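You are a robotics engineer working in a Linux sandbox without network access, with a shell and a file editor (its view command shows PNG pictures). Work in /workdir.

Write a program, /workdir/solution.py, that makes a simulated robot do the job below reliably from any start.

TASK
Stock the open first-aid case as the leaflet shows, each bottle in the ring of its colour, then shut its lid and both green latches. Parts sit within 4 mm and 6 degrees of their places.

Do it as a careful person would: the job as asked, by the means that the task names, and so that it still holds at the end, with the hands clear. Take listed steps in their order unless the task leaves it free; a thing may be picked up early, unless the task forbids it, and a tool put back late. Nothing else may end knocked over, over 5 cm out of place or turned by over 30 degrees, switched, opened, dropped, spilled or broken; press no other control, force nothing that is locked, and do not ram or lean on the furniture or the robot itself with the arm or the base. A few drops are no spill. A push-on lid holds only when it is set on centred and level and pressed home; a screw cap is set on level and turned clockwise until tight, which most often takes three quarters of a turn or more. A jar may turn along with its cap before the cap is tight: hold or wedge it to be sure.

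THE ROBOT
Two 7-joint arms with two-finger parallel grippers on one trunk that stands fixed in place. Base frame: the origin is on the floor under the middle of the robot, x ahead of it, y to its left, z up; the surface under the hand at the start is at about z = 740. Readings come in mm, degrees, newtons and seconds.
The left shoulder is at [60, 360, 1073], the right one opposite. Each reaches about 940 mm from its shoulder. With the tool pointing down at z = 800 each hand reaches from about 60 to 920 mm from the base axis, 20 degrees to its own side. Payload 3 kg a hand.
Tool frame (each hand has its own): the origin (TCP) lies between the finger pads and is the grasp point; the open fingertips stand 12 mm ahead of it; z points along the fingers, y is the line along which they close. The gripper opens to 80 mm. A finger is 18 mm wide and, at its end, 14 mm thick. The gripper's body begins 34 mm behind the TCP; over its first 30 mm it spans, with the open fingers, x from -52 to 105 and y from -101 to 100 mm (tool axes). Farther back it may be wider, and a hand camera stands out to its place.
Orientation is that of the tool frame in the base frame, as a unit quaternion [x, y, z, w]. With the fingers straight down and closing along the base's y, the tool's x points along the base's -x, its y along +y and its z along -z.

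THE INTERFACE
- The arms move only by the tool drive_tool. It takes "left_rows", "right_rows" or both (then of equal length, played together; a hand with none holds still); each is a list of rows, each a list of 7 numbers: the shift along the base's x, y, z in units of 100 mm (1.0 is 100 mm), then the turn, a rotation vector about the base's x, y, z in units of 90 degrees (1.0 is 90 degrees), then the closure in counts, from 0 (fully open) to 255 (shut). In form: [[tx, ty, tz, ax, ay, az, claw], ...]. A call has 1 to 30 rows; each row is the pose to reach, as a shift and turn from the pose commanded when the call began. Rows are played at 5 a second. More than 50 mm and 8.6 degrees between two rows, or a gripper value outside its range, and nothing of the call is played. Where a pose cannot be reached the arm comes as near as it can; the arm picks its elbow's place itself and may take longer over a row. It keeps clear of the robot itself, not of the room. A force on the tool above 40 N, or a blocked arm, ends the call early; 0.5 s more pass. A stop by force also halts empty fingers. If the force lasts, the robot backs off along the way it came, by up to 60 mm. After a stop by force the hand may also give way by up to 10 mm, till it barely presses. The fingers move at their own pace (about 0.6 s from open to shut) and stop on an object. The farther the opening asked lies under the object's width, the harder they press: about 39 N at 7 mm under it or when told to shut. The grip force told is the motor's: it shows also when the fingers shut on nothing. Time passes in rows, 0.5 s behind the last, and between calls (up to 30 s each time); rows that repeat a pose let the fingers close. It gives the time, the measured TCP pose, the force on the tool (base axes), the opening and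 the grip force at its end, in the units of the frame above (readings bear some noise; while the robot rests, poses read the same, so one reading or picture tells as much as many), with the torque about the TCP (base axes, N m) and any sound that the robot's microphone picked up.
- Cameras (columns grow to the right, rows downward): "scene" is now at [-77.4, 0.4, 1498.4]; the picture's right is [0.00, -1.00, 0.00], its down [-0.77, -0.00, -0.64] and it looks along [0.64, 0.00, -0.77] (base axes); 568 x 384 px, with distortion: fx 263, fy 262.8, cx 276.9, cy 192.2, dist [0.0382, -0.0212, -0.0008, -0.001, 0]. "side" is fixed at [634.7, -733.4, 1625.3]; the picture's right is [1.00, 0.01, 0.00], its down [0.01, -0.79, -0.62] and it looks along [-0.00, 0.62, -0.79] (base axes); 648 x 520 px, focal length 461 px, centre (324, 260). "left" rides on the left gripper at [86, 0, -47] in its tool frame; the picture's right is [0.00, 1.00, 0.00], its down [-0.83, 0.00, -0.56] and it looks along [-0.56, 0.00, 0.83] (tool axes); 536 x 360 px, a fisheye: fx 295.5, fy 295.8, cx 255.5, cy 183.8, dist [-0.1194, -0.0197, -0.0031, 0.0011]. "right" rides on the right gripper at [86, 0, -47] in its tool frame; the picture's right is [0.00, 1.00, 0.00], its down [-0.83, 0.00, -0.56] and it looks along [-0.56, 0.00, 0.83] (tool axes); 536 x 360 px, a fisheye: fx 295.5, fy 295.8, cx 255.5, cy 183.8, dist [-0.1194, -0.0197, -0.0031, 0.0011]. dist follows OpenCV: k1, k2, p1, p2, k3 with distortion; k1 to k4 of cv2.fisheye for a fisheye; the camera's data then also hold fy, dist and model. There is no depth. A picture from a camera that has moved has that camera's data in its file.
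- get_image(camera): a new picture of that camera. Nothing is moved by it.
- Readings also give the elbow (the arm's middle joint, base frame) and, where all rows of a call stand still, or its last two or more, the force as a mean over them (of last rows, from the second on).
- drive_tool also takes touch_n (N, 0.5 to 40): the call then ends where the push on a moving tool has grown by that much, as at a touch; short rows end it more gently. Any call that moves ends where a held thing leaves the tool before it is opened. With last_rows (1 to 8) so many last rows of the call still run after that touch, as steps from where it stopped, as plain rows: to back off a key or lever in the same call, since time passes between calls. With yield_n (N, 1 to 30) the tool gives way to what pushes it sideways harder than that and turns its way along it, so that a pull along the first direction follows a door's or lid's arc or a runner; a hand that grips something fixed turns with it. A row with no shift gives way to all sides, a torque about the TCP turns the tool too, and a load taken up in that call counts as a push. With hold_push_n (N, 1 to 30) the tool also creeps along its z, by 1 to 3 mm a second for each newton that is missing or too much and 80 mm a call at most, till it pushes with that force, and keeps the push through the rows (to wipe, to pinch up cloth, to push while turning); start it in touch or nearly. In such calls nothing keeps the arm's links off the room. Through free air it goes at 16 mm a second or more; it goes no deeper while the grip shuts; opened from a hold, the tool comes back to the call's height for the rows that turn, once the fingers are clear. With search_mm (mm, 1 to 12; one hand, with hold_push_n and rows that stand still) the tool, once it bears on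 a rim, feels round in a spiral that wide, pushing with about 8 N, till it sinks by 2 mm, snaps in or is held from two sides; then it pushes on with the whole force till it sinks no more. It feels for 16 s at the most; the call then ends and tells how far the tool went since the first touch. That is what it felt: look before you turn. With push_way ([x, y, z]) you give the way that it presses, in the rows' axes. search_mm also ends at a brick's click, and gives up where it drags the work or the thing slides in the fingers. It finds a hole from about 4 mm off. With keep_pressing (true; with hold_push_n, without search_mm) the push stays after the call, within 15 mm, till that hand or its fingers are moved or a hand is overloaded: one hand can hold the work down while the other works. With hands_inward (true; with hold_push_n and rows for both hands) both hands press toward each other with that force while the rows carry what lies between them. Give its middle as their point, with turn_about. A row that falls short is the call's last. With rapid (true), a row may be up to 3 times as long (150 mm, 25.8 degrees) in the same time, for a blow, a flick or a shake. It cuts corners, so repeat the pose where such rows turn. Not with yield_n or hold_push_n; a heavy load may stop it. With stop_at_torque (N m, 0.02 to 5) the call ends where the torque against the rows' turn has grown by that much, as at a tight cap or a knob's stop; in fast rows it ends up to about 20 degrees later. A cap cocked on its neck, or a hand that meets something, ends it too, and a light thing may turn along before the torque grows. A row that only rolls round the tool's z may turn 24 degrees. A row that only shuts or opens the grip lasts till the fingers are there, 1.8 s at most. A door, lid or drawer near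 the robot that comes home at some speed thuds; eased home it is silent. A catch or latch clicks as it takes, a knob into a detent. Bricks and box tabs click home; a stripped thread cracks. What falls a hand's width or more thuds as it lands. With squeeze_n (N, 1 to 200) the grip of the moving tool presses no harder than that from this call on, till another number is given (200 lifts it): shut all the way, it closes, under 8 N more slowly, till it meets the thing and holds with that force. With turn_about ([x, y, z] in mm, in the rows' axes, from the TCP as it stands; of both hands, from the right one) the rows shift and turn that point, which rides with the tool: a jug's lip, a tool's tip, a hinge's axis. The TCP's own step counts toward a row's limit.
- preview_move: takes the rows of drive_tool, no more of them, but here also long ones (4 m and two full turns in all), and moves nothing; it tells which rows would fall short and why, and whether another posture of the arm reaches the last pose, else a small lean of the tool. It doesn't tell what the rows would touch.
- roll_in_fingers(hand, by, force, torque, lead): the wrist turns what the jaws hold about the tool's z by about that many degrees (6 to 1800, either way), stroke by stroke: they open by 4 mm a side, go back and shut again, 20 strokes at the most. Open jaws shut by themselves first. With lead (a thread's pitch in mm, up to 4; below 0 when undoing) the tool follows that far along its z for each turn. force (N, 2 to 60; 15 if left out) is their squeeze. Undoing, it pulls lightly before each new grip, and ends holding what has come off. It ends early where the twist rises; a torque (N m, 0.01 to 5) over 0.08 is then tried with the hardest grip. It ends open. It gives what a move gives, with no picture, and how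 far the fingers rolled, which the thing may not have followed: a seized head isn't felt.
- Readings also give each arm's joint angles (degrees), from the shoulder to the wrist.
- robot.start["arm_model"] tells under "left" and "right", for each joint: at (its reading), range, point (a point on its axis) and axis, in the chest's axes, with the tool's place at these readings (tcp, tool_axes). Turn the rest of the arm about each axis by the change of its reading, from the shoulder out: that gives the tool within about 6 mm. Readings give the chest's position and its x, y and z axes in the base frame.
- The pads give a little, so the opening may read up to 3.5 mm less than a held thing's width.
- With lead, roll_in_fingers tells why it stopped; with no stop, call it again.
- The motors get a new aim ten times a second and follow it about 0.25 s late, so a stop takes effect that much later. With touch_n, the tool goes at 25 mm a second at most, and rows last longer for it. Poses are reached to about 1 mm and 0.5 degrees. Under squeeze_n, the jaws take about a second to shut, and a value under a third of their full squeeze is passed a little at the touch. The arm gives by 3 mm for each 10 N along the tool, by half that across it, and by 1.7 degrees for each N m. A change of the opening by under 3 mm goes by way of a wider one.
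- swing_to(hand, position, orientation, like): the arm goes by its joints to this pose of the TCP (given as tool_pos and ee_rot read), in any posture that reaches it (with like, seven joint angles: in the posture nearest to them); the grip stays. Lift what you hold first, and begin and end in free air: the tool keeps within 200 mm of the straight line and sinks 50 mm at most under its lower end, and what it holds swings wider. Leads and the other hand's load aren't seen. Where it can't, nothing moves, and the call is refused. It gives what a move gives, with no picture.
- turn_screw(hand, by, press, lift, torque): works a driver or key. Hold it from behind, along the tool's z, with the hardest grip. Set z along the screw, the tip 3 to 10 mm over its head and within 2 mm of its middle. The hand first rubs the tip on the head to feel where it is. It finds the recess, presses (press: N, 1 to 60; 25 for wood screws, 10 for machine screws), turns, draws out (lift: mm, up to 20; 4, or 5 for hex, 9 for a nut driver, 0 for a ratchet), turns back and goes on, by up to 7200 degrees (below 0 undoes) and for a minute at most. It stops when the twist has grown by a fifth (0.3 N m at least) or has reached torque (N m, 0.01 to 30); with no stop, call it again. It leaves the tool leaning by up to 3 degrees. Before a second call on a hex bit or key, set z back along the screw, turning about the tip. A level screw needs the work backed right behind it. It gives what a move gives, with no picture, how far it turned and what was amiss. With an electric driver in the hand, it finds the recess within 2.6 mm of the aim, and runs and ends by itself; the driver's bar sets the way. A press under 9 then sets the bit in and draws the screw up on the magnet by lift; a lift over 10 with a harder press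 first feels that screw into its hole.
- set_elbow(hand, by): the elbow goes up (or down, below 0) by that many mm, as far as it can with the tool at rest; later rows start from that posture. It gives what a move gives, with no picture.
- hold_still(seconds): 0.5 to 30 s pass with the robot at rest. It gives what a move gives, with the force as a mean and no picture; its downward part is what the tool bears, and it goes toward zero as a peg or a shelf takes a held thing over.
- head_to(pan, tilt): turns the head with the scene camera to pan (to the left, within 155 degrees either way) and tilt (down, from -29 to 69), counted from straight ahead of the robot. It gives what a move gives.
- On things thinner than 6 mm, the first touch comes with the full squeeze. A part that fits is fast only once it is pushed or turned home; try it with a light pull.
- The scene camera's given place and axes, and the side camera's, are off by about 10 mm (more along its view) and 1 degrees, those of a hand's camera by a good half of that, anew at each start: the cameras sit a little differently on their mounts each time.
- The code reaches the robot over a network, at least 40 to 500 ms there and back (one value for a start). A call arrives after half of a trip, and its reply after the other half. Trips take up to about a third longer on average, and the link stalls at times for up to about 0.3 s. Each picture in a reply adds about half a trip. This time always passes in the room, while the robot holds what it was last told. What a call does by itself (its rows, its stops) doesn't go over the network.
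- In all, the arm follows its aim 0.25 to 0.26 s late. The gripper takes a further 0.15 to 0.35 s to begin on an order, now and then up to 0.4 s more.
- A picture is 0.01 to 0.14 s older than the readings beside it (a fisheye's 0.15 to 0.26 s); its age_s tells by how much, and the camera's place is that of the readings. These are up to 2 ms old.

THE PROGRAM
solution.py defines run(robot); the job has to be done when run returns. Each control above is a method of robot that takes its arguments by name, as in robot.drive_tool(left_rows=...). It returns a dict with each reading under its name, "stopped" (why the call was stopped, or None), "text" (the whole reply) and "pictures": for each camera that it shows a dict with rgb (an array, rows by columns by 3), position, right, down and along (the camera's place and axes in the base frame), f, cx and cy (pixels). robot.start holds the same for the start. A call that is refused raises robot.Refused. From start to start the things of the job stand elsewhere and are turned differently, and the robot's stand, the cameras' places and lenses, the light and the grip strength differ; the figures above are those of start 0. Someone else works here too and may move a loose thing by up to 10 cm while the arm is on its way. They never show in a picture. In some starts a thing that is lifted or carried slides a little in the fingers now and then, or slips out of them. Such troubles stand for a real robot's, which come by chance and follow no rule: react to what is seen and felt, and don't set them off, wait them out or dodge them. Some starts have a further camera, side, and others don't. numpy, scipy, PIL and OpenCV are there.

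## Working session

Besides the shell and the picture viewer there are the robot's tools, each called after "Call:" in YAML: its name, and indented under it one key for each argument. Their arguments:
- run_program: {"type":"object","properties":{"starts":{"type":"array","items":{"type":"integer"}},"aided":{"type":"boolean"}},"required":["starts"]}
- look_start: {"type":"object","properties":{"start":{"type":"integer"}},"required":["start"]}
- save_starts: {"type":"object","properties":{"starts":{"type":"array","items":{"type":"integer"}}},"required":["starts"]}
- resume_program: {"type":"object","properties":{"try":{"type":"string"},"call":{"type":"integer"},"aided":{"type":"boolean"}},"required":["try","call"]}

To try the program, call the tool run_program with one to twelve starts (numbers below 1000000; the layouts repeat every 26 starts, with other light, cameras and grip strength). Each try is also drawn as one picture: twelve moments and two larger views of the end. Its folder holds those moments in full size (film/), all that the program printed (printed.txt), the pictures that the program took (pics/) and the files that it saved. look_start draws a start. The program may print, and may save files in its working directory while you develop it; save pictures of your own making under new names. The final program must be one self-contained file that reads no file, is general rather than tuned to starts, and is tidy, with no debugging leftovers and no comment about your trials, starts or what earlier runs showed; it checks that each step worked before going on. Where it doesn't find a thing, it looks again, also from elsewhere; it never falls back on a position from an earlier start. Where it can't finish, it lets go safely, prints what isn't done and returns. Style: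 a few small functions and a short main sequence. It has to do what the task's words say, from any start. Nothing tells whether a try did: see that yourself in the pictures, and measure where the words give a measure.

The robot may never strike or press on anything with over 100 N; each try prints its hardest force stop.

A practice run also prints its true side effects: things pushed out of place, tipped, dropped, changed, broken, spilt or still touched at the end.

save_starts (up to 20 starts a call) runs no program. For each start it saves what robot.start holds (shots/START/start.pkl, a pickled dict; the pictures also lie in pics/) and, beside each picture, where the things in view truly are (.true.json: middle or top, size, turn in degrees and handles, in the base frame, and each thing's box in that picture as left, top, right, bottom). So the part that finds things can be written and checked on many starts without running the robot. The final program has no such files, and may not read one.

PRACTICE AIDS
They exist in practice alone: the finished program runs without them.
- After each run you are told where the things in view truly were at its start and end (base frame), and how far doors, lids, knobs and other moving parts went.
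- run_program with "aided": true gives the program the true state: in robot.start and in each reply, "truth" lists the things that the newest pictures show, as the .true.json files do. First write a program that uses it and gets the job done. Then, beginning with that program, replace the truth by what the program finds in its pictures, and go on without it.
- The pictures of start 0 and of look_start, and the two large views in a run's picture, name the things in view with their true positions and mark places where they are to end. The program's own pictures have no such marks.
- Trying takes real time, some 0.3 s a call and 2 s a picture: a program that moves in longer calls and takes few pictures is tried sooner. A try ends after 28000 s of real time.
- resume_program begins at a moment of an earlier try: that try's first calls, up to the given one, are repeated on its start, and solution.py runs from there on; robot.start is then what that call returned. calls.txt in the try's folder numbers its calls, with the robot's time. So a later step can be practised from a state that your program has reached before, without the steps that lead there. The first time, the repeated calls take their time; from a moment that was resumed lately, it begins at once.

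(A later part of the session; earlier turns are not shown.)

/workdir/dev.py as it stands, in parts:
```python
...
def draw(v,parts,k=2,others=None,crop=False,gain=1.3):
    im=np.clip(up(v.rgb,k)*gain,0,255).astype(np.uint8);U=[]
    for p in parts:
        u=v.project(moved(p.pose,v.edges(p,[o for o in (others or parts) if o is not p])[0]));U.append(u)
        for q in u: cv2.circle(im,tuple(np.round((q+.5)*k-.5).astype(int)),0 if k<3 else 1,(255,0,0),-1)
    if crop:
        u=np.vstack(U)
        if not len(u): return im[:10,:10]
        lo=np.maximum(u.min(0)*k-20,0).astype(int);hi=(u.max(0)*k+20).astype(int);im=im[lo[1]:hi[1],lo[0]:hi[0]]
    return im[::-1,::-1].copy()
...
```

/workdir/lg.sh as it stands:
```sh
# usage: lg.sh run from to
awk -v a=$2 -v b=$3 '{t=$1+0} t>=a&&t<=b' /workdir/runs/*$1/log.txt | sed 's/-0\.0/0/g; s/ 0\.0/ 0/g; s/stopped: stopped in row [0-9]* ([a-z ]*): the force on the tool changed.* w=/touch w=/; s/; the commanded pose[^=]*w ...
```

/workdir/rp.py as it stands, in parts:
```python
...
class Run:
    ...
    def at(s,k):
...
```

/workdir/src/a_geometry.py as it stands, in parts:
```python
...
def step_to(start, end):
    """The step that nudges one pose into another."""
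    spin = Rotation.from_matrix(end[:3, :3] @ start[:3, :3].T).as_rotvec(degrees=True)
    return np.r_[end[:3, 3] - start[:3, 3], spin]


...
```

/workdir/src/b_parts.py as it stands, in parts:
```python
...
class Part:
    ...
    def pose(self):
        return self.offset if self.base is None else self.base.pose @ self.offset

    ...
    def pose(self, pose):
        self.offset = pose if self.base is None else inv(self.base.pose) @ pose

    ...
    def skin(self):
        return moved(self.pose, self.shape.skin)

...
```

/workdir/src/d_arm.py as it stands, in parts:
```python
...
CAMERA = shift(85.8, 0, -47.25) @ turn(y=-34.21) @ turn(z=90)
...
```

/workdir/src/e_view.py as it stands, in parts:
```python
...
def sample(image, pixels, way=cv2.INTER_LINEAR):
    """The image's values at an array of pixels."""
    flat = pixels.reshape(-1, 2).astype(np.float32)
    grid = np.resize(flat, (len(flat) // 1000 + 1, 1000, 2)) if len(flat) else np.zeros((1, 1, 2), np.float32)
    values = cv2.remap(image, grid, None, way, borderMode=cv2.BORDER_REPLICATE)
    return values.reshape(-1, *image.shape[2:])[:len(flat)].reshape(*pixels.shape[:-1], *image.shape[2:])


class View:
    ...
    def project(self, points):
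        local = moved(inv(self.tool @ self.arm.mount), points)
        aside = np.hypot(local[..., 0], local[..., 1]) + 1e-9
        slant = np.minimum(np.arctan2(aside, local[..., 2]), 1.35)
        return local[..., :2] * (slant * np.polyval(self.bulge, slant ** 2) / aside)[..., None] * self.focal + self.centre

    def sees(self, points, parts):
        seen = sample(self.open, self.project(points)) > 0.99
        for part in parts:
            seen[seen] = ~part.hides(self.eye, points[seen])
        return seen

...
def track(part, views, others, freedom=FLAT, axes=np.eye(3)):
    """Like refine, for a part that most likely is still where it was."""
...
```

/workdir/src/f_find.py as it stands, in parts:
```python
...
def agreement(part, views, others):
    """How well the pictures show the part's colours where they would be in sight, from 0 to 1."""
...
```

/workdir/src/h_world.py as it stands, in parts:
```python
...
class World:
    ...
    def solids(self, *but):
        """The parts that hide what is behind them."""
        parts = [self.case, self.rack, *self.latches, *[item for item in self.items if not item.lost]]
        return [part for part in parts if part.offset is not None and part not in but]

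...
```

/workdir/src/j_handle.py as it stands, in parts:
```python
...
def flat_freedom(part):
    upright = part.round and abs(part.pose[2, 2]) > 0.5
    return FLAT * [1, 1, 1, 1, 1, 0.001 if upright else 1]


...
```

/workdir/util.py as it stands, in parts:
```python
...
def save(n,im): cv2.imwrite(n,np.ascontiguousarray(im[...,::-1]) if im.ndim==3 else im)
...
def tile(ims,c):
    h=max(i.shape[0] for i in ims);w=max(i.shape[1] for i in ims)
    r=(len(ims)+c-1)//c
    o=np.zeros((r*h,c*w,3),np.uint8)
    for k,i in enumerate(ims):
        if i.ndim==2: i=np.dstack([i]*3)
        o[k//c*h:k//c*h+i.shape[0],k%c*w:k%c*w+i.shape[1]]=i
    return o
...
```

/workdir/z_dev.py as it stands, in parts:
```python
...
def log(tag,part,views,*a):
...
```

```bash
cd /workdir; sh lg.sh 021_start0 150 235 125; echo ...; sh lg.sh 021_start0 385 425 125; echo; sh lg.sh 021_start6 170 250 125
```

```text
152s #10 down low divider 0 72 0 -1.23 [-0.6 -0.6 0.1] False
159s #11 spot case 0.59 [0.3 -0.5 0 0 0 0] err[-0.7 0.3 0.2]
159s #12 insp low divider 0.74 [-0.3 0.9 0.1] 0.88 [3.9 1.5] 0.90 err[0.8 1.3 -3.3]
159s #13 plan tall divider left True 6.67 [0.0 0 66.0]
169s #14 spot tall divider 0.89 [0.6 -0.4 0 0 0 0] err[-0.3 -0.5 0]
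172s #15 spot tall divider 0.80 [-0.2 -0.1 0 0 0 0] err[-0.5 -0.6 0]
178s #16 grip tall divider 2.50 [-0.1 -0.3 -0.3 0.1 -0.2 0.3] 1015
186s #17 load tall divider 0.78 0.78 [-1.0 1.8 12.1 -0.6 0.2 -0.2] err[-0.5 -0.2 0.3]
192s #18 load tall divider 0.77 0.79 [-9.1 1.7 15.8 -0.5 -8.1 -0.2] err[-0.4 0 0.1]
192s #19 spot case 0.66 [0.3 0 0 0 0 -0.1] err[-0.4 0.3 0.2]
198s #20 load tall divider 0.94 0.94 [-0.4 0.1 -0.5 -0.1 -0.3 0.1] err[0.7 2.4 -16.3]
198s #21 spot case 0.65 [0.2 0.4 0 0 0 -0.1] err[-0.2 0.7 0.2]
204s touch w=2.5 at [489.4, 25.0, 870.5]
204s #22 down tall divider 0 72 0 44.39 [0.0 0 0] True
209s #23 load tall divider 0.95 0.95 [-0.2 0.1 -0.7 -0.1 -0.2 0.1] err[1.0 2.4 -17.0]
211s #24 load tall divider 0.89 0.89 [-0.1 -0.1 -0.8 0 -0.1 0] err[0.9 2.6 -17.0]
211s #25 spot case 0.64 [-0.1 -0.6 0 0 0 0.1] err[-0.3 0.2 0.2]
221s touch w=2.5 at [488.2, 25.9, 870.3]
221s #26 down tall divider 1 72 0 44.19 [-0.6 0.7 1.1] True
225s #27 load tall divider 0.93 0.93 [0.3 0.1 -0.7 -0.1 0.4 0.1] err[0.5 2.3 -16.9]
227s #28 load tall divider 0.88 0.88 [0.1 0 -0.9 0 0.1 0] err[0.5 2.4 -16.9]
227s #29 spot case 0.64 [-0.2 0.3 0 0 0 0] err[-0.5 0.5 0.2]
...
386s touch w=2.5 at [487.8, 22.5, 867.1]
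386s #64 down tall divider 11 72 0 41.47 [0.3 -0.1 -0.4] True
387s #65 TROUBLE case the tall divider does not go in
404s #66 load tall divider 0.95 0.95 [2.9 -0.3 -0.1 0 1.9 0.3] err[-0.3 -1.8 -17.1]
409s #67 load tall divider 0.89 0.89 [1.2 0 -1.7 0 0.7 0.2] err[-0.5 -2.4 -17.0]
409s #68 spot case 0.56 [0.4 0 0 0 0 0.1] err[-0.2 -0.1 0.2]
416s #69 load tall divider 0.77 0.77 [1.2 -0.3 0.8 0 0.8 0] err[0.7 -1.1 -15.6]
422s #70 load tall divider 0.72 0.87 [15.2 -0.2 13.4 0.2 8.9 -0.1] err[0.7 -1.2 -15.6]
422s #71 spot case 0.56 [0.1 0.1 0 0 0 0.1] err[-0.1 0 0.2]

175s #15 spot tall divider 0.82 [0.6 -0.4 0 0 0 -0.3] err[-0.4 0.2 0]
179s #16 spot tall divider 0.84 [-0.3 -0.2 0 0 0 0.2] err[-0.7 0 0]
185s #17 grip tall divider 2.50 [-0.1 -0.4 0.4 0.2 -0.1 -0.3] 134
192s #18 load tall divider 0.60 0.60 [0.3 0.2 3.5 -0.2 0.4 0.1] err[-0.2 0.1 0]
197s #19 load tall divider 0.58 0.62 [-4.0 0.4 1.7 -0.5 -3.2 0.3] err[-0.1 0.2 0]
197s #20 spot case 0.56 [0.2 -0.2 0 0 0 0.1] err[0.6 -0.3 0.1]
203s #21 load tall divider 0.93 0.93 [0.2 0 0 0.1 0 -0.1] err[0.1 -2.0 -2.3]
203s #22 spot case 0.69 [0.1 0.3 0 0 0 0.1] err[0.7 0 0.1]
207s touch w=2.5 at [445.8, -40.5, 877.5]
207s #23 down tall divider 0 72 0 65.11 [-0.4 0.3 -1.4] True
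210s #24 load tall divider 0.91 0.91 [0.1 0.1 -0.2 0 0 -0.1] err[-0.4 -2.4 -2.0]
216s #25 load tall divider 0.75 0.79 [0.1 0.1 1.1 0.1 0.1 -0.2] err[-0.4 -2.5 -2.0]
216s #26 spot case 0.53 [0.0 -0.1 0 0 0 0] err[0.8 -0.2 0.1]
222s touch w=2.5 at [445.5, -41.9, 877.7]
222s #27 down tall divider 1 72 0 65.31 [0.3 0.9 1.1] True
225s #28 load tall divider 0.92 0.92 [-0.1 0 -0.6 0.1 -0.1 -0.1] err[0.1 -2.9 -1.5]
225s #29 spot case 0.70 [0.1 -0.1 0 0 0 0] err[0.9 -0.3 0.1]
229s touch w=2.5 at [446.8, -40.8, 877.4]
229s #30 down tall divider 2 72 0 65.01 [0.9 -0.3 0.1] True
233s #31 load tall divider 0.93 0.93 [-0.1 0 -0.6 0.1 -0.1 -0.1] err[-0.7 -2.4 -2.2]
233s #32 spot case 0.74 [-0.1 0 0 0 0 -0.1] err[0.8 -0.2 0.1]
237s touch w=2.5 at [445.9, -39.9, 877.1]
237s #33 down tall divider 3 72 0 64.71 [-0.5 -0.6 0] True
241s #34 load tall divider 0.91 0.91 [-0.2 -0.1 -0.9 0.2 -0.2 -0.1] err[-0.4 -2.8 -2.0]
241s #35 spot case 0.73 [-0.2 0.1 0 0 0 0.1] err[-0.5 -0.1 0.2]
245s touch w=2.5 at [444.0, -41.4, 876.7]
245s #36 down tall divider 4 72 0 64.31 [0.4 -0.1 1.6] True
249s #37 load tall divider 0.93 0.93 [-0.3 0.2 -1.0 -0.2 -0.2 -0.1] err[-0.1 -3.1 -1.8]
```

```bash
cd /workdir && sh lg.sh 021_start8 110 430 125 | grep -v "touch w"
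```

```text
110s #2 spot low divider 0.72 [-0.8 -1.7 0 0 0 0.1] err[-0.2 -0.6 0]
114s #3 spot low divider 0.72 [0.1 0 0 0 0 0] err[0 -0.6 0]
121s #4 grip low divider 2.60 [0.4 -0.3 0.2 0.2 0.1 -0.1] 592
132s #5 load low divider 0.65 0.65 [-0.5 0 0.1 -0.1 -0.5 -0.1] err[-1.1 0.2 -0.1]
137s #6 load low divider 0.63 0.64 [-0.8 -0.1 0.1 0 1.3 0.1] err[-1.1 0.3 0]
137s #7 spot case 0.65 [-0.2 0.3 0 0 0 0] err[-0.5 0.7 0.1]
144s #8 load low divider 0.87 0.87 [-0.1 0.1 -0.3 0 -0.2 -0.1] err[0.3 0.4 -0.2]
144s #9 spot case 0.60 [0.2 0.1 0 0 0 0] err[-0.3 0.8 0.1]
155s #10 down low divider 0 72 0 03 [0.7 1.2 2.7] False
163s #11 spot case 0.56 [-0.1 0.3 0 0 0 0.1] err[-0.4 0.1 0.1]
163s #12 insp low divider 0.64 [-0.7 1.6 0.2] 0.84 [4.2 1.9] 0.92 err[3.8 -1.6 -2.6]
163s #13 plan tall divider left True 5.94 [0.0 0 66.0]
187s #14 spot tall divider 0.67 [-0.6 -1.4 0 0 0 -0.2] err[-0.3 -0.6 0]
191s #15 spot tall divider 0.71 [-0.1 -0.4 0 0 0 0.2] err[-0.4 -1.0 0]
198s #16 grip tall divider 2.80 [0.0 -0.1 -0.8 0 0.1 0] 1009
211s #17 load tall divider 0.66 0.66 [0.0 0 -0.1 0 -0.1 0] err[1.7 -0.6 -0.4]
216s #18 load tall divider 0.66 0.66 [-0.7 -0.1 -0.4 0.1 -0.2 -0.1] err[1.7 -0.6 -0.3]
216s #19 spot case 0.66 [0.2 -0.4 0 0 0 0.1] err[-0.2 -0.2 0.1]
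223s #20 load tall divider 0.75 0.75 [-0.6 0.1 -0.4 0 -0.5 0] err[1.7 -0.6 0.1]
223s #21 spot case 0.63 [-0.2 0 0 0 0 -0.1] err[-0.3 -0.2 0.1]
227s #22 down tall divider 0 72 0 71.55 [0.0 0.5 0.8] True
230s #23 load tall divider 0.69 0.69 [-0.6 0.1 -0.5 0 -0.5 0] err[1.8 -0.6 -0.1]
235s #24 load tall divider 0.68 0.71 [5.9 0.1 3.7 0 4.9 -0.1] err[1.8 -0.5 -0.1]
235s #25 spot case 0.61 [0.1 0.1 0 0 0 0] err[-0.2 -0.2 0.2]
244s #26 down tall divider 1 72 0 60.00 [0.5 0.6 0.3] True
249s #27 load tall divider 0.73 0.73 [-1.6 -0.1 0.6 0 -1.1 0] err[3.4 -0.9 -5.2]
254s #28 load tall divider 0.67 0.71 [9.0 0 10.6 -0.2 8.5 0] err[3.3 -0.9 -5.2]
254s #29 spot case 0.58 [-0.2 0.1 0 0 0 0] err[-0.4 0 0.2]
267s #30 down tall divider 2 72 0 32.78 [0.8 0.2 0.2] True
272s #31 load tall divider 0.72 0.72 [1.7 -0.3 2.9 0.1 1.4 0.3] err[2.1 0.1 -18.5]
279s #32 load tall divider 0.67 0.69 [2.4 -0.4 3.4 0.2 1.1 0.3] err[2.3 0.1 -18.7]
279s #33 spot case 0.59 [0.2 -0.1 0 0 0 0] err[-0.1 -0.1 0.2]
291s #34 down tall divider 3 72 0 25.04 [0.8 0 -0.1] True
296s #35 load tall divider 0.85 0.85 [-1.0 0 0.5 -0.1 -0.5 0] err[2.4 0.2 -23.1]
296s #36 spot case 0.63 [0 -0.2 0 0 0 -0.2] err[-0.1 -0.3 0.2]
306s #37 down tall divider 4 72 0 20.34 [-0.1 0.3 -0.1] True
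311s #38 load tall divider 0.82 0.82 [-3.5 0 5.3 0 -1.1 0] err[4.3 -0.1 -23.9]
318s #39 load tall divider 0.76 0.76 [-1.5 0 4.7 0 -0.8 0] err[4.3 -0.1 -23.8]
318s #40 spot case 0.57 [-1.2 0.7 0 0 0 0.3] err[0.6 0.4 0.2]
330s #41 down tall divider 5 72 0 16.37 [-0.1 0.9 1.0] True
336s #42 load tall divider 0.79 0.79 [0.1 0 0.2 0 0.1 0] err[2.5 0.3 -27.9]
336s #43 spot case 0.60 [0.6 -0.9 0 0 0 -0.1] err[0.2 -0.5 0.2]
345s #44 down tall divider 6 72 0 16.97 [0.9 -0.5 1.1] True
351s #45 load tall divider 0.80 0.80 [0.6 0 0.3 0 0.4 0] err[2.5 -0.1 -27.8]
351s #46 spot case 0.61 [2.7 -0.1 0 0 0 -0.3] err[0 -0.6 0.2]
361s #47 down tall divider 7 72 0 15.47 [0.0 0 0.5] True
367s #48 load tall divider 0.82 0.82 [-0.1 0 0.1 0 0 0] err[2.4 0.7 -27.5]
367s #49 spot case 0.58 [1.4 0.4 0 0 0 -0.1] err[-0.6 -0.2 0.2]
378s #50 down tall divider 8 72 0 15.97 [-0.1 -0.8 1.5] True
383s #51 load tall divider 0.83 0.83 [0.2 0 0.3 0 0.1 0] err[2.3 0.4 -27.6]
383s #52 spot case 0.58 [0.6 0.9 0 0 0 0.2] err[0.0 -0.3 0.2]
394s #53 down tall divider 9 72 0 14.47 [0.5 -0.4 0.2] True
400s #54 load tall divider 0.88 0.88 [-0.7 0 2.3 0 0.1 0] err[2.6 0.2 -27.6]
402s #55 load tall divider 0.82 0.82 [0.5 -0.1 1.7 0 0.1 -0.1] err[2.5 0.2 -27.6]
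402s #56 spot case 0.60 [0.1 0.1 0 0 0 0.1] err[0.1 -0.2 0.2]
416s #57 down tall divider 10 72 0 12.85 [0.7 -0.1 1.1] True
422s #58 load tall divider 0.92 0.92 [-0.7 0.1 -0.2 0 -0.5 0] err[2.6 0.3 -30.1]
422s #59 spot case 0.62 [1.0 -0.8 0 0 0 -0.3] err[0.1 0 0.2]
427s stopped: stopped in row 9 (left hand): the held thing left the tool w=0.0 at [489.7, 162.8, 895.7]
427s #60 down tall divider 11 72 0 59.65 [-0.6 -0.2 0.1] True
427s #61 TROUBLE case the tall divider has slipped out
```

```bash
cd /workdir
cat > t1.py <<'EOF'
from rp import *
ims=[]
for n,ks in (('021_start0',(16,18)),('021_start6',(17,19)),('021_start8',(16,24))):
    R=Run(n)
    for k in ks:
        w,p,V=R.at(k)
        for v in V:
            im=draw(v,[p],1,w.solids(p));ims.append(im[:,50:490].copy())
save('v/a.png',tile(ims,3))
EOF
python t1.py; ls -la --time-style=full-iso runs/ | tail -8; ls runs/021_start15 2>/dev/null
```

```text
drwxr-xr-x  4 agent agent 4096 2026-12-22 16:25:42.814347206 +0000 019_start8
drwxr-xr-x  4 agent agent 4096 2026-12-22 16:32:26.506329077 +0000 020_start0
drwxr-xr-x  4 agent agent 4096 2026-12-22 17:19:48.166201461 +0000 021_start0
drwxr-xr-x  4 agent agent 4096 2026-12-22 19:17:29.843612301 +0000 021_start15
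drwxr-xr-x  4 agent agent 4096 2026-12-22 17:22:38.650193805 +0000 021_start3
drwxr-xr-x  4 agent agent 4096 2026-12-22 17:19:52.822201252 +0000 021_start5
drwxr-xr-x  4 agent agent 4096 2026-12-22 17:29:25.394175538 +0000 021_start6
drwxr-xr-x  4 agent agent 4096 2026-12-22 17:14:37.830215398 +0000 021_start8
log.txt
pics
printed.txt
rec.pkl
solution.py
```

View /workdir/v/a.png

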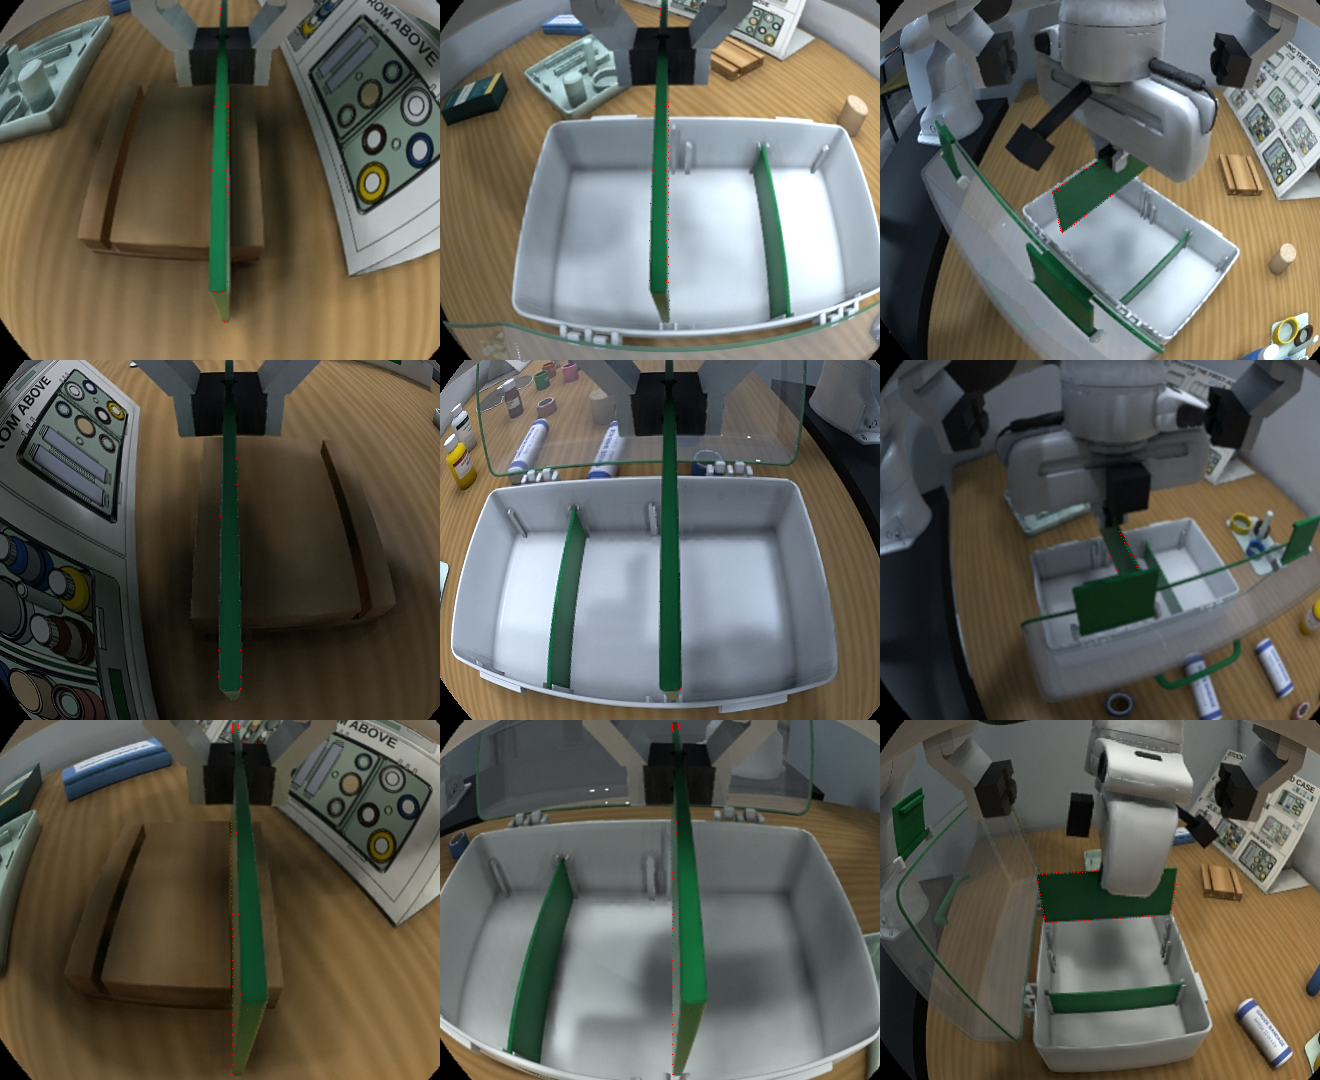

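```bash
cd /workdir && ls -la --time-style=full-iso runs/021_start15 | cut -c24-; tail -c 900 runs/021_start15/printed.txt; ls -t --time-style=full-iso -l runs/021_start15/pics | head -3; grep -c . runs/021_start15/log.txt; grep "plan\|TROUBLE\|seek\|heard" runs/021_start15/log.txt | cut -c1-100
```

```text
nt     4096 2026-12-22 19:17:29.843612301 +0000 .
nt     4096 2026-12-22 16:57:57.870260305 +0000 ..
nt    12288 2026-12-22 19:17:30.287612281 +0000 .link
nt     7137 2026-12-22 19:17:29.843612301 +0000 log.txt
nt     4096 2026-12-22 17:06:23.288069496 +0000 pics
nt     1246 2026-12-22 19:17:29.839612301 +0000 printed.txt
nt 28287658 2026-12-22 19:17:29.911612298 +0000 rec.pkl
nt   100693 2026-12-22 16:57:54.962260436 +0000 solution.py
 the tall divider cannot be found or got at
404s #65 TROUBLE case the tall divider cannot be found or got at
404s #66 TROUBLE case the tall divider cannot be found or got at
404s #67 TROUBLE case the tall divider cannot be found or got at
404s #68 TROUBLE case the tall divider cannot be found or got at
404s #69 TROUBLE case the tall divider cannot be found or got at
e found or got at

During handling of the above exception, another exception occurred:

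Traceback (most recent call last):
  File "solution.py", line 2012, in run
    try: _run(robot)
  File "solution.py", line 1965, in run
    work(world)
  File "solution.py", line 1946, in work
    log("TROUBLE", world.case, [], str(trouble))
  File "solution.py", line 1994, in log
    if DEV['bad']>MAXBAD: raise RuntimeError('dev stop')
RuntimeError: dev stop

END 404 real 8372 cpu 7655 open: ['tall divider', 'syrup carton', 'wipes pack']
total 13304
-rw-r--r-- 1 agent agent    271 1970-01-01 00:00:00.000000000 +0000 000_left.json
-rw-r--r-- 1 agent agent 258311 1970-01-01 00:00:00.000000000 +0000 000_left.png
80
84s #1 plan low divider left True 9.99 [0.0 0.0 40.0]
178s #13 plan tall divider left True 4.32 [0.0 0.0 66.0]
404s #59 TROUBLE case the tall divider cannot be found or got at
404s #60 TROUBLE case the tall divider cannot be found or got at
404s #61 TROUBLE case the tall divider cannot be found or got at
404s #62 TROUBLE case the tall divider cannot be found or got at
404s #63 TROUBLE case the tall divider cannot be found or got at
404s #64 TROUBLE case the tall divider cannot be found or got at
404s #65 TROUBLE case the tall divider cannot be found or got at
404s #66 TROUBLE case the tall divider cannot be found or got at
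404s #67 TROUBLE case the tall divider cannot be found or got at
404s #68 TROUBLE case the tall divider cannot be found or got at
404s #69 TROUBLE case the tall divider cannot be found or got at
```

```bash
cd /workdir && for s in 0 3 5; do grep -h " load \| down " runs/021_start$s/log.txt | grep -v divider | sed 's/-0\.0/0/g; s/ 0\.0/ 0/g' | awk '$3=="down" || 1' | python -c "
import sys,re
for l in sys.stdin:
    n=[float(x) for x in re.findall(r'-?\d+\.?\d*',l.split(' ',3)[3])]
    if ' load ' in l and (n[0]<.62 or max(map(abs,n[2:]))>1.6) or ' down ' in l and (n[0]>0 or n[3]>2.5): print(l.rstrip()[:110])
"; echo; done
```

```text
718s #132 load saline bottle 0.73 0.73 [0.2 0.2 0 -0.2 0.2 0.1] err[-0.8 -1.7 0.4]
1164s #242 down blue roll 0 18 0 08 [-0.3 0 -0.2] True

379s #44 load wipes pack 0.83 0.83 [-1.7 0 1.4 0 -3.1 -0.1] err[-0.1 -0.9 1.2]
384s #45 load wipes pack 0.79 0.79 [-1.7 0 1.4 -0.1 -3.1 0] err[-0.1 0.1 1.2]
465s #60 down bottle carrier 0 72 0 71.57 [0.3 -1.0 0.3] True
484s #64 down bottle carrier 1 72 0 70.86 [-0.5 1.5 -0.9] True
504s #68 down bottle carrier 2 72 0 70.16 [-0.2 0.1 -0.9] True
512s #71 down bottle carrier 3 72 0 71.66 [0.5 -0.6 -1.0] True
520s #74 down bottle carrier 4 72 0 71.06 [0.0 -0.3 -1.1] True
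536s #78 down bottle carrier 5 72 0 71.66 [-0.7 0.3 -0.6] True
551s #82 down bottle carrier 6 72 0 70.36 [0.0 -0.4 0.2] True
559s #85 down bottle carrier 7 72 0 69.46 [-0.1 0 -0.6] True
563s #86 load bottle carrier 0.67 0.67 [-5.1 0.3 1.3 -0.4 -4.1 -0.6] err[1.5 2.3 0]
569s #87 load bottle carrier 0.64 0.64 [-5.1 0.3 1.3 -0.4 -4.1 -0.6] err[1.4 1.3 0]
579s #89 down bottle carrier 8 72 0 71.82 [-0.4 -0.3 0.7] True
587s #92 down bottle carrier 9 72 0 71.71 [0.2 0.1 0.2] True
595s #95 down bottle carrier 10 72 0 69.81 [-0.2 -0.7 -1.3] True
599s #96 load bottle carrier 0.70 0.70 [-5.9 -0.4 1.1 0.3 -4.8 -0.3] err[2.0 1.5 -0.6]
602s #97 load bottle carrier 0.65 0.66 [-5.4 -0.8 0.4 0.3 -4.8 -0.2] err[1.8 1.8 -0.1]
611s #99 down bottle carrier 11 72 0 72.45 [-0.2 -0.3 1.5] True
635s #105 down bottle carrier 0 72 0 71.95 [-0.5 0.3 -1.4] True
643s #107 load bottle carrier 0.72 0.72 [-1.7 0.7 1.3 -0.2 -0.9 0.1] err[0.3 1.6 0.4]
651s #109 down bottle carrier 1 72 0 71.06 [0.5 0.2 -0.2] True
667s #113 down bottle carrier 2 72 0 70.46 [0.3 -0.3 -0.5] True
691s #117 down bottle carrier 3 72 0 0.16 [0.8 0.4 3.0] False
909s #167 load spirit bottle 0.66 0.66 [-0.4 0.2 0.4 0 0.2 0] err[-1.8 0.8 -0.1]
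916s #170 load spirit bottle 0.75 0.75 [0.4 0 -0.1 0.1 0.1 0] err[-2.1 1.6 0.2]
1161s #219 load blue roll 0.75 0.75 [-2.1 0.1 1.7 -0.4 3.2 -0.1] err[-0.9 2.1 1.2]
1165s #220 load blue roll 0.74 0.74 [-2.1 0.1 1.7 -0.4 3.2 -0.1] err[-0.9 2.0 1.2]
1380s #263 load pink roll 0.56 0.56 [0.1 0 0.1 0.1 0.2 -0.1] err[0.4 0.7 0.1]

320s #41 load syrup carton 0.80 0.80 [0.2 -0.1 5.2 0.1 0.1 0.3] err[-0.4 0.6 5.5]
326s #42 load syrup carton 0.78 0.78 [0.1 -0.2 5.1 0.1 0.1 0.3] err[-0.3 -0.3 5.5]
339s #46 down syrup carton 0 2 20 05 [-0.2 -0.8 -1.4] False
412s #56 load wipes pack 0.80 0.80 [-0.4 -0.1 5.0 0.2 -0.2 0] err[-0.2 0.3 4.4]
417s #57 load wipes pack 0.75 0.75 [-0.4 -0.1 5.0 0.1 -0.2 0] err[-0.2 0.3 4.4]
523s #79 load iodine bottle 0.75 0.75 [-0.2 0.1 0 -0.1 -0.3 0] err[2.0 1.1 0]
627s #112 down lotion bottle 0 18 0 08 [-0.4 0.1 1.1] False
717s #134 load tray 0.39 0.39 [0.2 0 0.5 0.1 -0.4 0]
721s #135 load tray 0.50 0.73 [0.2 -0.1 7.9 0 0.2 -0.1]
739s #139 down tray 0 24 0 24.73 [0.6 0.3 1.7] True
760s #143 down tray 1 24 0 1.34 [0.2 0.9 0.1] True
813s #155 down tray 0 24 0 14.80 [0.0 -0.3 0.2] True
832s #159 down tray 1 24 0 14.40 [-1.0 -0.3 0] True
841s #161 down tray 2 24 0 13.70 [0.1 0.7 -1.4] True
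844s #162 load tray 0.58 0.58 [-0.8 0 1.1 0 -1.2 -0.5]
850s #163 load tray 0.50 0.51 [-0.8 0 0.7 -0.1 -2.0 -0.5]
859s #165 down tray 3 24 0 13.83 [-0.6 0.1 -1.4] True
869s #167 load tray 0.60 0.61 [-0.8 -0.1 0.4 0 -1.6 -0.4]
880s #168 down tray 4 24 0 8.50 [-0.6 0.3 0] True
884s #169 load tray 0.50 0.50 [1.0 0.4 -2.1 0 -0.4 0.2]
887s #170 load tray 0.45 0.49 [-2.1 0.1 6.2 0 0 0.1]
898s #171 down tray 5 24 0 1.93 [0.1 0 0.2] True
939s #178 load gauze bandage 0.30 0.30 [-0.4 0 0.1 0 -0.3 0] err[0.1 -0.8 10.4]
942s #179 load gauze bandage 0.29 0.55 [-0.7 0.1 11.2 0.2 -20.0 0.2] err[0.1 -0.6 10.4]
1046s #213 down blue roll 0 44 22 04 [-0.3 -0.3 -0.7] False
```

```bash
cd /workdir; sh lg.sh 021_start3 425 486 125; sh lg.sh 021_start15 380 404 125 | head -14; cat > t1.py <<'EOF'
from rp import *
ims=[]
for n in ('021_start3','021_start0','021_start5'):
  R=Run(n);seen={}
  for k,r in enumerate(R.rec):
    if r['tag'] in('load','grip') and ('carrier' in r['line'] or 'tray' in r['line']):
        w,p,V=R.at(k);seen[p.name]=seen.get(p.name,0)+1
        if seen[p.name]>3: continue
        a=p.base;o=p.offset;T=p.pose;s=track(p,V[:1],w.solids(p),np.array([4,1.5,4,1.5,4,1.5]),a.pose[:3,:3])
        print(n[-2:],k,r['tag'],p.name,a.side,round(s,2),step_to(o,p.offset).round(1),'base',(p.pose-T)[:2,3].round(1),r['line'].split('err')[-1][-16:] if 'err' in r['line'] else '', (a.mount-CAMERA)[:3,3].round())
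        if n.endswith('3') and 'carrier' in p.name: p.pose=T;ims.append(draw(V[0],[p,w.case],2,w.solids())[:,200:900].copy())
save('v/a.png',tile([ims[0],ims[2]],2))
EOF
python t1.py
```

```text
427s #53 spot bottle carrier 0.58 [-0.4 -0.6 0 0 0 -0.1] err[-0.1 -0.7 0]
432s #54 spot bottle carrier 0.53 [-0.2 0.2 0 0 0 0.1] err[-0.2 -0.5 0]
439s #55 grip bottle carrier 13.50 [-0.2 0.5 0.2 -0.1 -0.1 0.2] 1969
456s #56 load bottle carrier 0.66 0.66 [0.1 -0.1 -0.1 0.1 -0.1 0] err[0.1 0.3 0.4]
456s #57 spot case 0.56 [-0.1 0.6 0 0 0 0.2] err[0.0 0.2 0.2]
461s #58 load bottle carrier 0.67 0.67 [0.1 -0.1 -0.1 0.1 0 0] err[0.3 0 -0.1]
461s #59 spot case 0.46 [-0.1 -0.4 0 0 0 -0.1] err[-0.1 -0.2 0.2]
465s touch w=13.5 at [381.0, -57.9, 889.8]
465s #60 down bottle carrier 0 72 0 71.57 [0.3 -1.0 0.3] True
469s #61 load bottle carrier 0.66 0.66 [-0.1 -0.1 0 0.1 -0.2 0.1] err[-0.2 0 0.4]
474s #62 load bottle carrier 0.63 0.63 [-0.5 -0.7 -0.3 0.1 -0.2 0.1] err[-0.5 -0.3 0.1]
474s #63 spot case 0.46 [0.1 0.2 0 0 0 0.1] err[0.0 0 0.2]
484s touch w=13.5 at [381.5, -57.5, 889.1]
484s #64 down bottle carrier 1 72 0 70.86 [-0.5 1.5 -0.9] True
396s #56 down tall divider 9 72 0 -0.54 [-1.2 -0.7 -1.3] False
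404s #57 spot case 0.62 [-0.4 0 0 0 0 0] err[-0.7 -0.3 0.1]
404s #58 insp tall divider 0.67 [4.0 0.2 -2.1] 0.70 [11.8 11.1] 0.97 err[-0.1 17.3 -27.2]
404s #59 TROUBLE case the tall divider cannot be found or got at
404s #60 TROUBLE case the tall divider cannot be found or got at
404s #61 TROUBLE case the tall divider cannot be found or got at
404s #62 TROUBLE case the tall divider cannot be found or got at
404s #63 TROUBLE case the tall divider cannot be found or got at
404s #64 TROUBLE case the tall divider cannot be found or got at
404s #65 TROUBLE case the tall divider cannot be found or got at
404s #66 TROUBLE case the tall divider cannot be found or got at
404s #67 TROUBLE case the tall divider cannot be found or got at
404s #68 TROUBLE case the tall divider cannot be found or got at
404s #69 TROUBLE case the tall divider cannot be found or got at
t3 55 grip bottle carrier right 0.58 [-0.1  0.1 -0.1 -0.1 -0.4  0.2] base [-0.   0.1]  [ 4.  1. -6.]
t3 56 load bottle carrier right 0.56 [ 0.2  0.1 -0.5  0.3 -0.1  0.3] base [0.3 0.2] [0.1 0.3 0.4] [ 4.  1. -6.]
t3 58 load bottle carrier right 0.57 [ 0.1 -0.  -0.5  0.5 -0.4  0.3] base [0.2 0.2] [0.3 0.0 -0.1] [ 4.  1. -6.]
t3 180 grip tray left 0.61 [-0.3  0.1 -0.3 -0.2 -0.2  0.1] base [ 0.1 -0.3]  [ 1. -0. -0.]
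t3 181 load tray left 0.59 [-0.3  0.1 -0.5 -0.1 -0.4  0.1] base [-0.1 -0.3]  [ 1. -0. -0.]
t3 182 load tray left 0.58 [-0.3  0.  -0.5 -0.1 -0.4  0.1] base [-0.2 -0.2]  [ 1. -0. -0.]
t0 103 grip bottle carrier right 0.61 [-0.2  0.3  0.2 -0.  -0.3  0.1] base [-0.2 -0.3]  [ 6.  1. -5.]
t0 104 load bottle carrier right 0.61 [-0.2  0.2  0.  -0.  -0.3  0. ] base [-0.3 -0.1] [-0.1 -0.6 0.1] [ 6.  1. -5.]
t0 106 load bottle carrier right 0.6 [-0.2  0.1  0.2  0.  -0.4 -0. ] base [-0.3 -0. ] [-0.2 -0.6 -0.2] [ 6.  1. -5.]
t0 170 grip tray left 0.6 [-0.2  0.1 -0.3 -0.2 -0.2  0.1] base [ 0.1 -0.2]  [ 4. -2. -5.]
t0 171 load tray left 0.58 [-0.1  0.2 -0.3 -0.1 -0.4  0.1] base [-0.2 -0.1]  [ 4. -2. -5.]
t0 172 load tray left 0.6 [-0.2  0.2 -0.3 -0.1 -0.3  0.1] base [-0.3 -0. ]  [ 4. -2. -5.]
t5 67 grip bottle carrier right 0.62 [ 0.2  0.1  0.   0.  -0.1  0. ] base [-0.1  0.2]  [-3. -3. -8.]
t5 68 load bottle carrier right 0.6 [ 0.1  0.1  0.1 -0.  -0.2  0.1] base [-0.1  0.1] [-0.5 0.1 -0.3] [-3. -3. -8.]
t5 70 load bottle carrier right 0.57 [ 0.1  0.1  0.2 -0.  -0.2  0.1] base [-0.1  0.1] [0.5 0.3 0.2] [-3. -3. -8.]
t5 133 grip tray left 0.67 [ 0.   0.  -0.3  0.  -0.3 -0. ] base [-0. -0.]  [ 6. -3. -6.]
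t5 134 load tray left 0.36 [ 0.7 -2.5  4.7  1.5  0.1 -1.4] base [-0.5 -2.5]  [ 6. -3. -6.]
t5 135 load tray left 0.38 [ 0.6 -1.3  5.7  0.9  0.8 -1. ] base [-0.5 -1.3]  [ 6. -3. -6.]
```

View /workdir/v/a.png

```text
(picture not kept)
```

```bash
cd /workdir; cat > t2.py <<'EOF'
from rp import *
for n in sys.argv[2:]:
  R=Run(n)
  for k,r in enumerate(R.rec):
    if r['tag'] in('down','insp') and any(x in r['line'] for x in sys.argv[1].split(',')):
        w,p,V=R.at(k);H=inv(p.host.pose)@p.pose;s=min((step_to(p.seat@t,H) for t in p.twins),key=norm)
        print(n[:3],n[9:],k,r['tag'],p.name[:9],H[:3,3].round(1),s[3:].round(1))
EOF
python t2.py carrier,tray 019_start5 019_start8 021_start0 021_start3 021_start5
```

```text
019 5 78 down bottle ca [87.6 -0.   3.6] [-0.  -0.1  0. ]
019 5 80 insp bottle ca [87.8  0.4  3.3] [-0.1 -0.8 -0.1]
019 8 68 down bottle ca [87.9 -0.2  3.8] [ 0.  -0.2  0.1]
019 8 70 insp bottle ca [87.6 -0.4  3.8] [-0.3 -0.6 -0. ]
019 8 142 down tray [-54.3   0.   48. ] [ 0.2 -0.1  0.1]
019 8 144 insp tray [-52.8   0.2  48. ] [-0.1  0.2 -0.4]
021 0 108 down bottle ca [86.9  0.1  3.8] [-0.1 -0.1  0.2]
021 0 110 insp bottle ca [87.1  0.2  3.4] [-0.2 -0.8  0.3]
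021 0 173 down tray [-53.5  -0.5  47.8] [-0.   0.  -0.2]
021 0 175 insp tray [-53.9  -0.4  47.7] [ 0.2 -0.4 -0.1]
021 3 60 down bottle ca [87.9  0.  75.6] [-0.1 -0.1  0.2]
021 3 64 down bottle ca [87.4  0.  74.9] [-0.1 -0.1 -0.4]
021 3 68 down bottle ca [86.5  1.2 74.2] [ 0.7 -0.   0.1]
021 3 71 down bottle ca [87.  -1.3 75.7] [-0.4  0.3  0.1]
021 3 74 down bottle ca [88.1 -0.7 75.1] [-0.1 -0.3 -0.4]
021 3 78 down bottle ca [87.2  1.4 75.7] [0.3 0.3 0.1]
021 3 82 down bottle ca [85.7  1.6 74.4] [0.3 0.2 0.1]
021 3 85 down bottle ca [85.7 -1.4 73.5] [-0.5 -0.4 -0.1]
021 3 89 down bottle ca [88.1 -1.8 75.8] [-0.1  0.   0. ]
021 3 92 down bottle ca [88.5 -1.1 75.7] [0.1 0.2 0. ]
021 3 95 down bottle ca [88.9  1.  73.8] [0.1 0.2 0. ]
021 3 99 down bottle ca [88.6  2.2 76.4] [ 0.1 -0.4  0.1]
021 3 105 down bottle ca [87.3  0.1 75.9] [-0.1 -0.3  0.3]
021 3 109 down bottle ca [87.8 -0.5 75.1] [-0.1  0.1 -0.5]
021 3 113 down bottle ca [86.4  0.8 74.5] [0.4 0.1 0. ]
021 3 117 down bottle ca [86.9 -0.   4.2] [0.1 0.1 0.1]
021 3 119 insp bottle ca [87.  -0.7  3.3] [-0.1 -0.8 -0.2]
021 3 183 down tray [-53.3   0.4  47.8] [-0.  -0.   0.2]
021 3 185 insp tray [-53.6   0.4  47.8] [ 0.1 -0.3 -0.1]
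021 5 72 down bottle ca [87.5  0.1  3.6] [-0. -0. -0.]
021 5 74 insp bottle ca [88.2  0.4  2.7] [-0.  -0.7  0. ]
021 5 139 down tray [-52.8  -0.1  72.6] [ 0.5 -0.5 -0.1]
021 5 143 down tray [-54.1   0.4  49.6] [-0.   0.9  0.2]
021 5 145 insp tray [-61.6  -4.6  47.5] [-0.2 -0.1 -0.5]
021 5 155 down tray [-52.7   0.   62.8] [-0.  -0.1 -0.3]
021 5 159 down tray [-54.3   0.3  62.4] [-0.1 -0.   0.2]
021 5 161 down tray [-52.5  -0.3  61.6] [-0.  -0.4  0.2]
021 5 165 down tray [-53.7   0.6  61.9] [0.  0.3 0. ]
021 5 168 down tray [-53.8   0.5  56.5] [ 0.2 -0.   0.1]
021 5 171 down tray [-53.3  -0.8  49.8] [ 0.1 -0.4 -0.3]
021 5 173 insp tray [-53.5  -1.3  52.9] [-0.5  3.8  0.3]
```

```bash
cd /workdir && sh lg.sh 021_start5 715 815 120 | grep -v "touch w"; sh lg.sh 021_start5 925 965 120 | grep -v "touch w\|spot"; sh lg.sh 021_start0 1215 1262 120; cat > t1.py <<'EOF'
from rp import *
ims=[]
def add(R,k,parts=None):
    w,p,V=R.at(k)
    for v in V: ims.append(draw(v,[p],1,w.solids(p))[:,50:490].copy())
R=Run('021_start5')
for k in (145,179): add(R,k)
R=Run('021_start0')
for k in (261,262): add(R,k);w,p,V=R.at(k);print(track(p,V,w.solids(p),flat_freedom(p)),agreement(p,V,w.solids(p)));v=V[0];P=p.skin[p.shape.colours=='beige'];P=P[v.sees(P,w.solids())];l=np.log(np.median(sample(v.rgb,v.project(P)),0)/v.arm.white+.04);print(np.array([l[0]-l[1],l[2]-l[1],l.max()]))
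save('v/a.png',tile(ims,3))
EOF
sed -i 's/0 if k<3 else 1,(255,0,0),-1)/1 if k!=2 else 1,(255,0,0),-1)/' dev.py; python t1.py
```

```text
717s #134 load tray 0.39 0.39 [0.2 0 0.5 0.1 -0.4 0]
721s #135 load tray 0.50 0.73 [0.2 -0.1 7.9 0 0.2 -0.1]
721s #136 spot case 0.54 [0.4 1.3 0 0 0 0] err[0.2 2.0 0.1]
735s #137 load tray 0.81 0.81 [0.1 0.2 0.2 0 0.1 0.1]
735s #138 spot case 0.77 [-0.1 -1.2 0 0 0 0.3] err[0.1 0.8 0.1]
739s #139 down tray 0 24 0 24.73 [0.6 0.3 1.7] True
742s #140 load tray 0.77 0.77 [0.2 1.1 0 -0.9 0.3 0.2]
745s #141 load tray 0.77 0.77 [0.3 1.1 -0.1 -0.8 0.3 0.2]
745s #142 spot case 0.60 [0.0 0.7 0 0 0 -0.3] err[0.1 1.5 0.1]
760s #143 down tray 1 24 0 1.34 [0.2 0.9 0.1] True
767s #144 spot case 0.45 [0.1 -0.1 0 0 0 -0.1] err[0.2 0.3 0.1]
767s #145 insp tray 0.34 [-8.2 -4.8 -0.5] 0.35 [9.3 0.6] 0.67
767s #146 plan tray right True 6.32 [14.0 0 52.0]
767s #147 TROUBLE case there is no clear way for the arm
774s #148 plan tray right True 6.32 [14.0 0 52.0]
785s #149 spot tray 0.30 [0.2 4.8 0 0 0 0.4]
789s #150 spot tray 0.26 [-0.8 0.2 0 0 0 -0.2]
789s #151 watch gauze bandage 0.16
795s #152 grip tray 13.40 [-0.4 0 0.2 0 0 0.1] 1868
804s #153 load tray 0.80 0.80 [0.0 0 0 0 0 0]
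809s #154 load tray 0.81 0.81 [0 0 0 0 0 0]
813s #155 down tray 0 24 0 14.80 [0.0 -0.3 0.2] True
928s #177 grip gauze bandage 26.90 [-0.1 -0.4 0 0 -0.2 0.3] 542
939s #178 load gauze bandage 0.30 0.30 [-0.4 0 0.1 0 -0.3 0] err[0.1 -0.8 10.4]
942s #179 load gauze bandage 0.29 0.55 [-0.7 0.1 11.2 0.2 -20.0 0.2] err[0.1 -0.6 10.4]
949s #182 load gauze bandage 0.77 0.77 [-0.2 0 0 -0.1 0 0] err[-0.4 -0.2 -0.8]
952s #185 down gauze bandage 0 4 4 0.96 [-0.4 -0.5 1.8] False
959s #188 insp gauze bandage 0.75 [-0.3 0 0.2] 0.79 [0.3 0.8] 0.68 err[-0.1 -0.4 0.1]
959s #189 plan gauze bandage right True 13.28 [0.0 5.0 0]
1217s #257 spot case 0.61 [-0.2 0.2 0 0 0 0] err[-0.2 -0.4 0.2]
1217s #258 spot tray 0.62 [0.0 -0.1 0 0 0 0.1]
1217s #259 insp pink roll 0.74 [-0.2 -0.2 0] 0.79 [1.2 0.4] 0.78 err[0.5 0.8 0.9]
1217s #260 plan beige roll right True 7.59 [0.0 0 41.0]
1224s #261 spot beige roll 0.28 [-0.2 0.4 0 0 0 0]
1228s #262 spot beige roll 0.12 [0.3 0.1 0 0 0 0]
1228s #263 TROUBLE case the beige roll is not where it was
1251s #264 seek beige roll False [0.1 -0.5 24.0]
1251s #265 plan beige roll right True 7.78 [0.0 0 41.0]
1258s #266 spot beige roll 0.22 [0 -0.1 0 0 0 0]
1262s #267 spot beige roll 0.14 [1.1 0.8 0 0 0 0]
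1262s #268 TROUBLE case the beige roll is not where it was
0.545566 0.2661435845056163
[ 0.13 -0.2  -0.68]
0.4680027 0.06215261709810351
[ 0.15 -0.2  -0.95]
```

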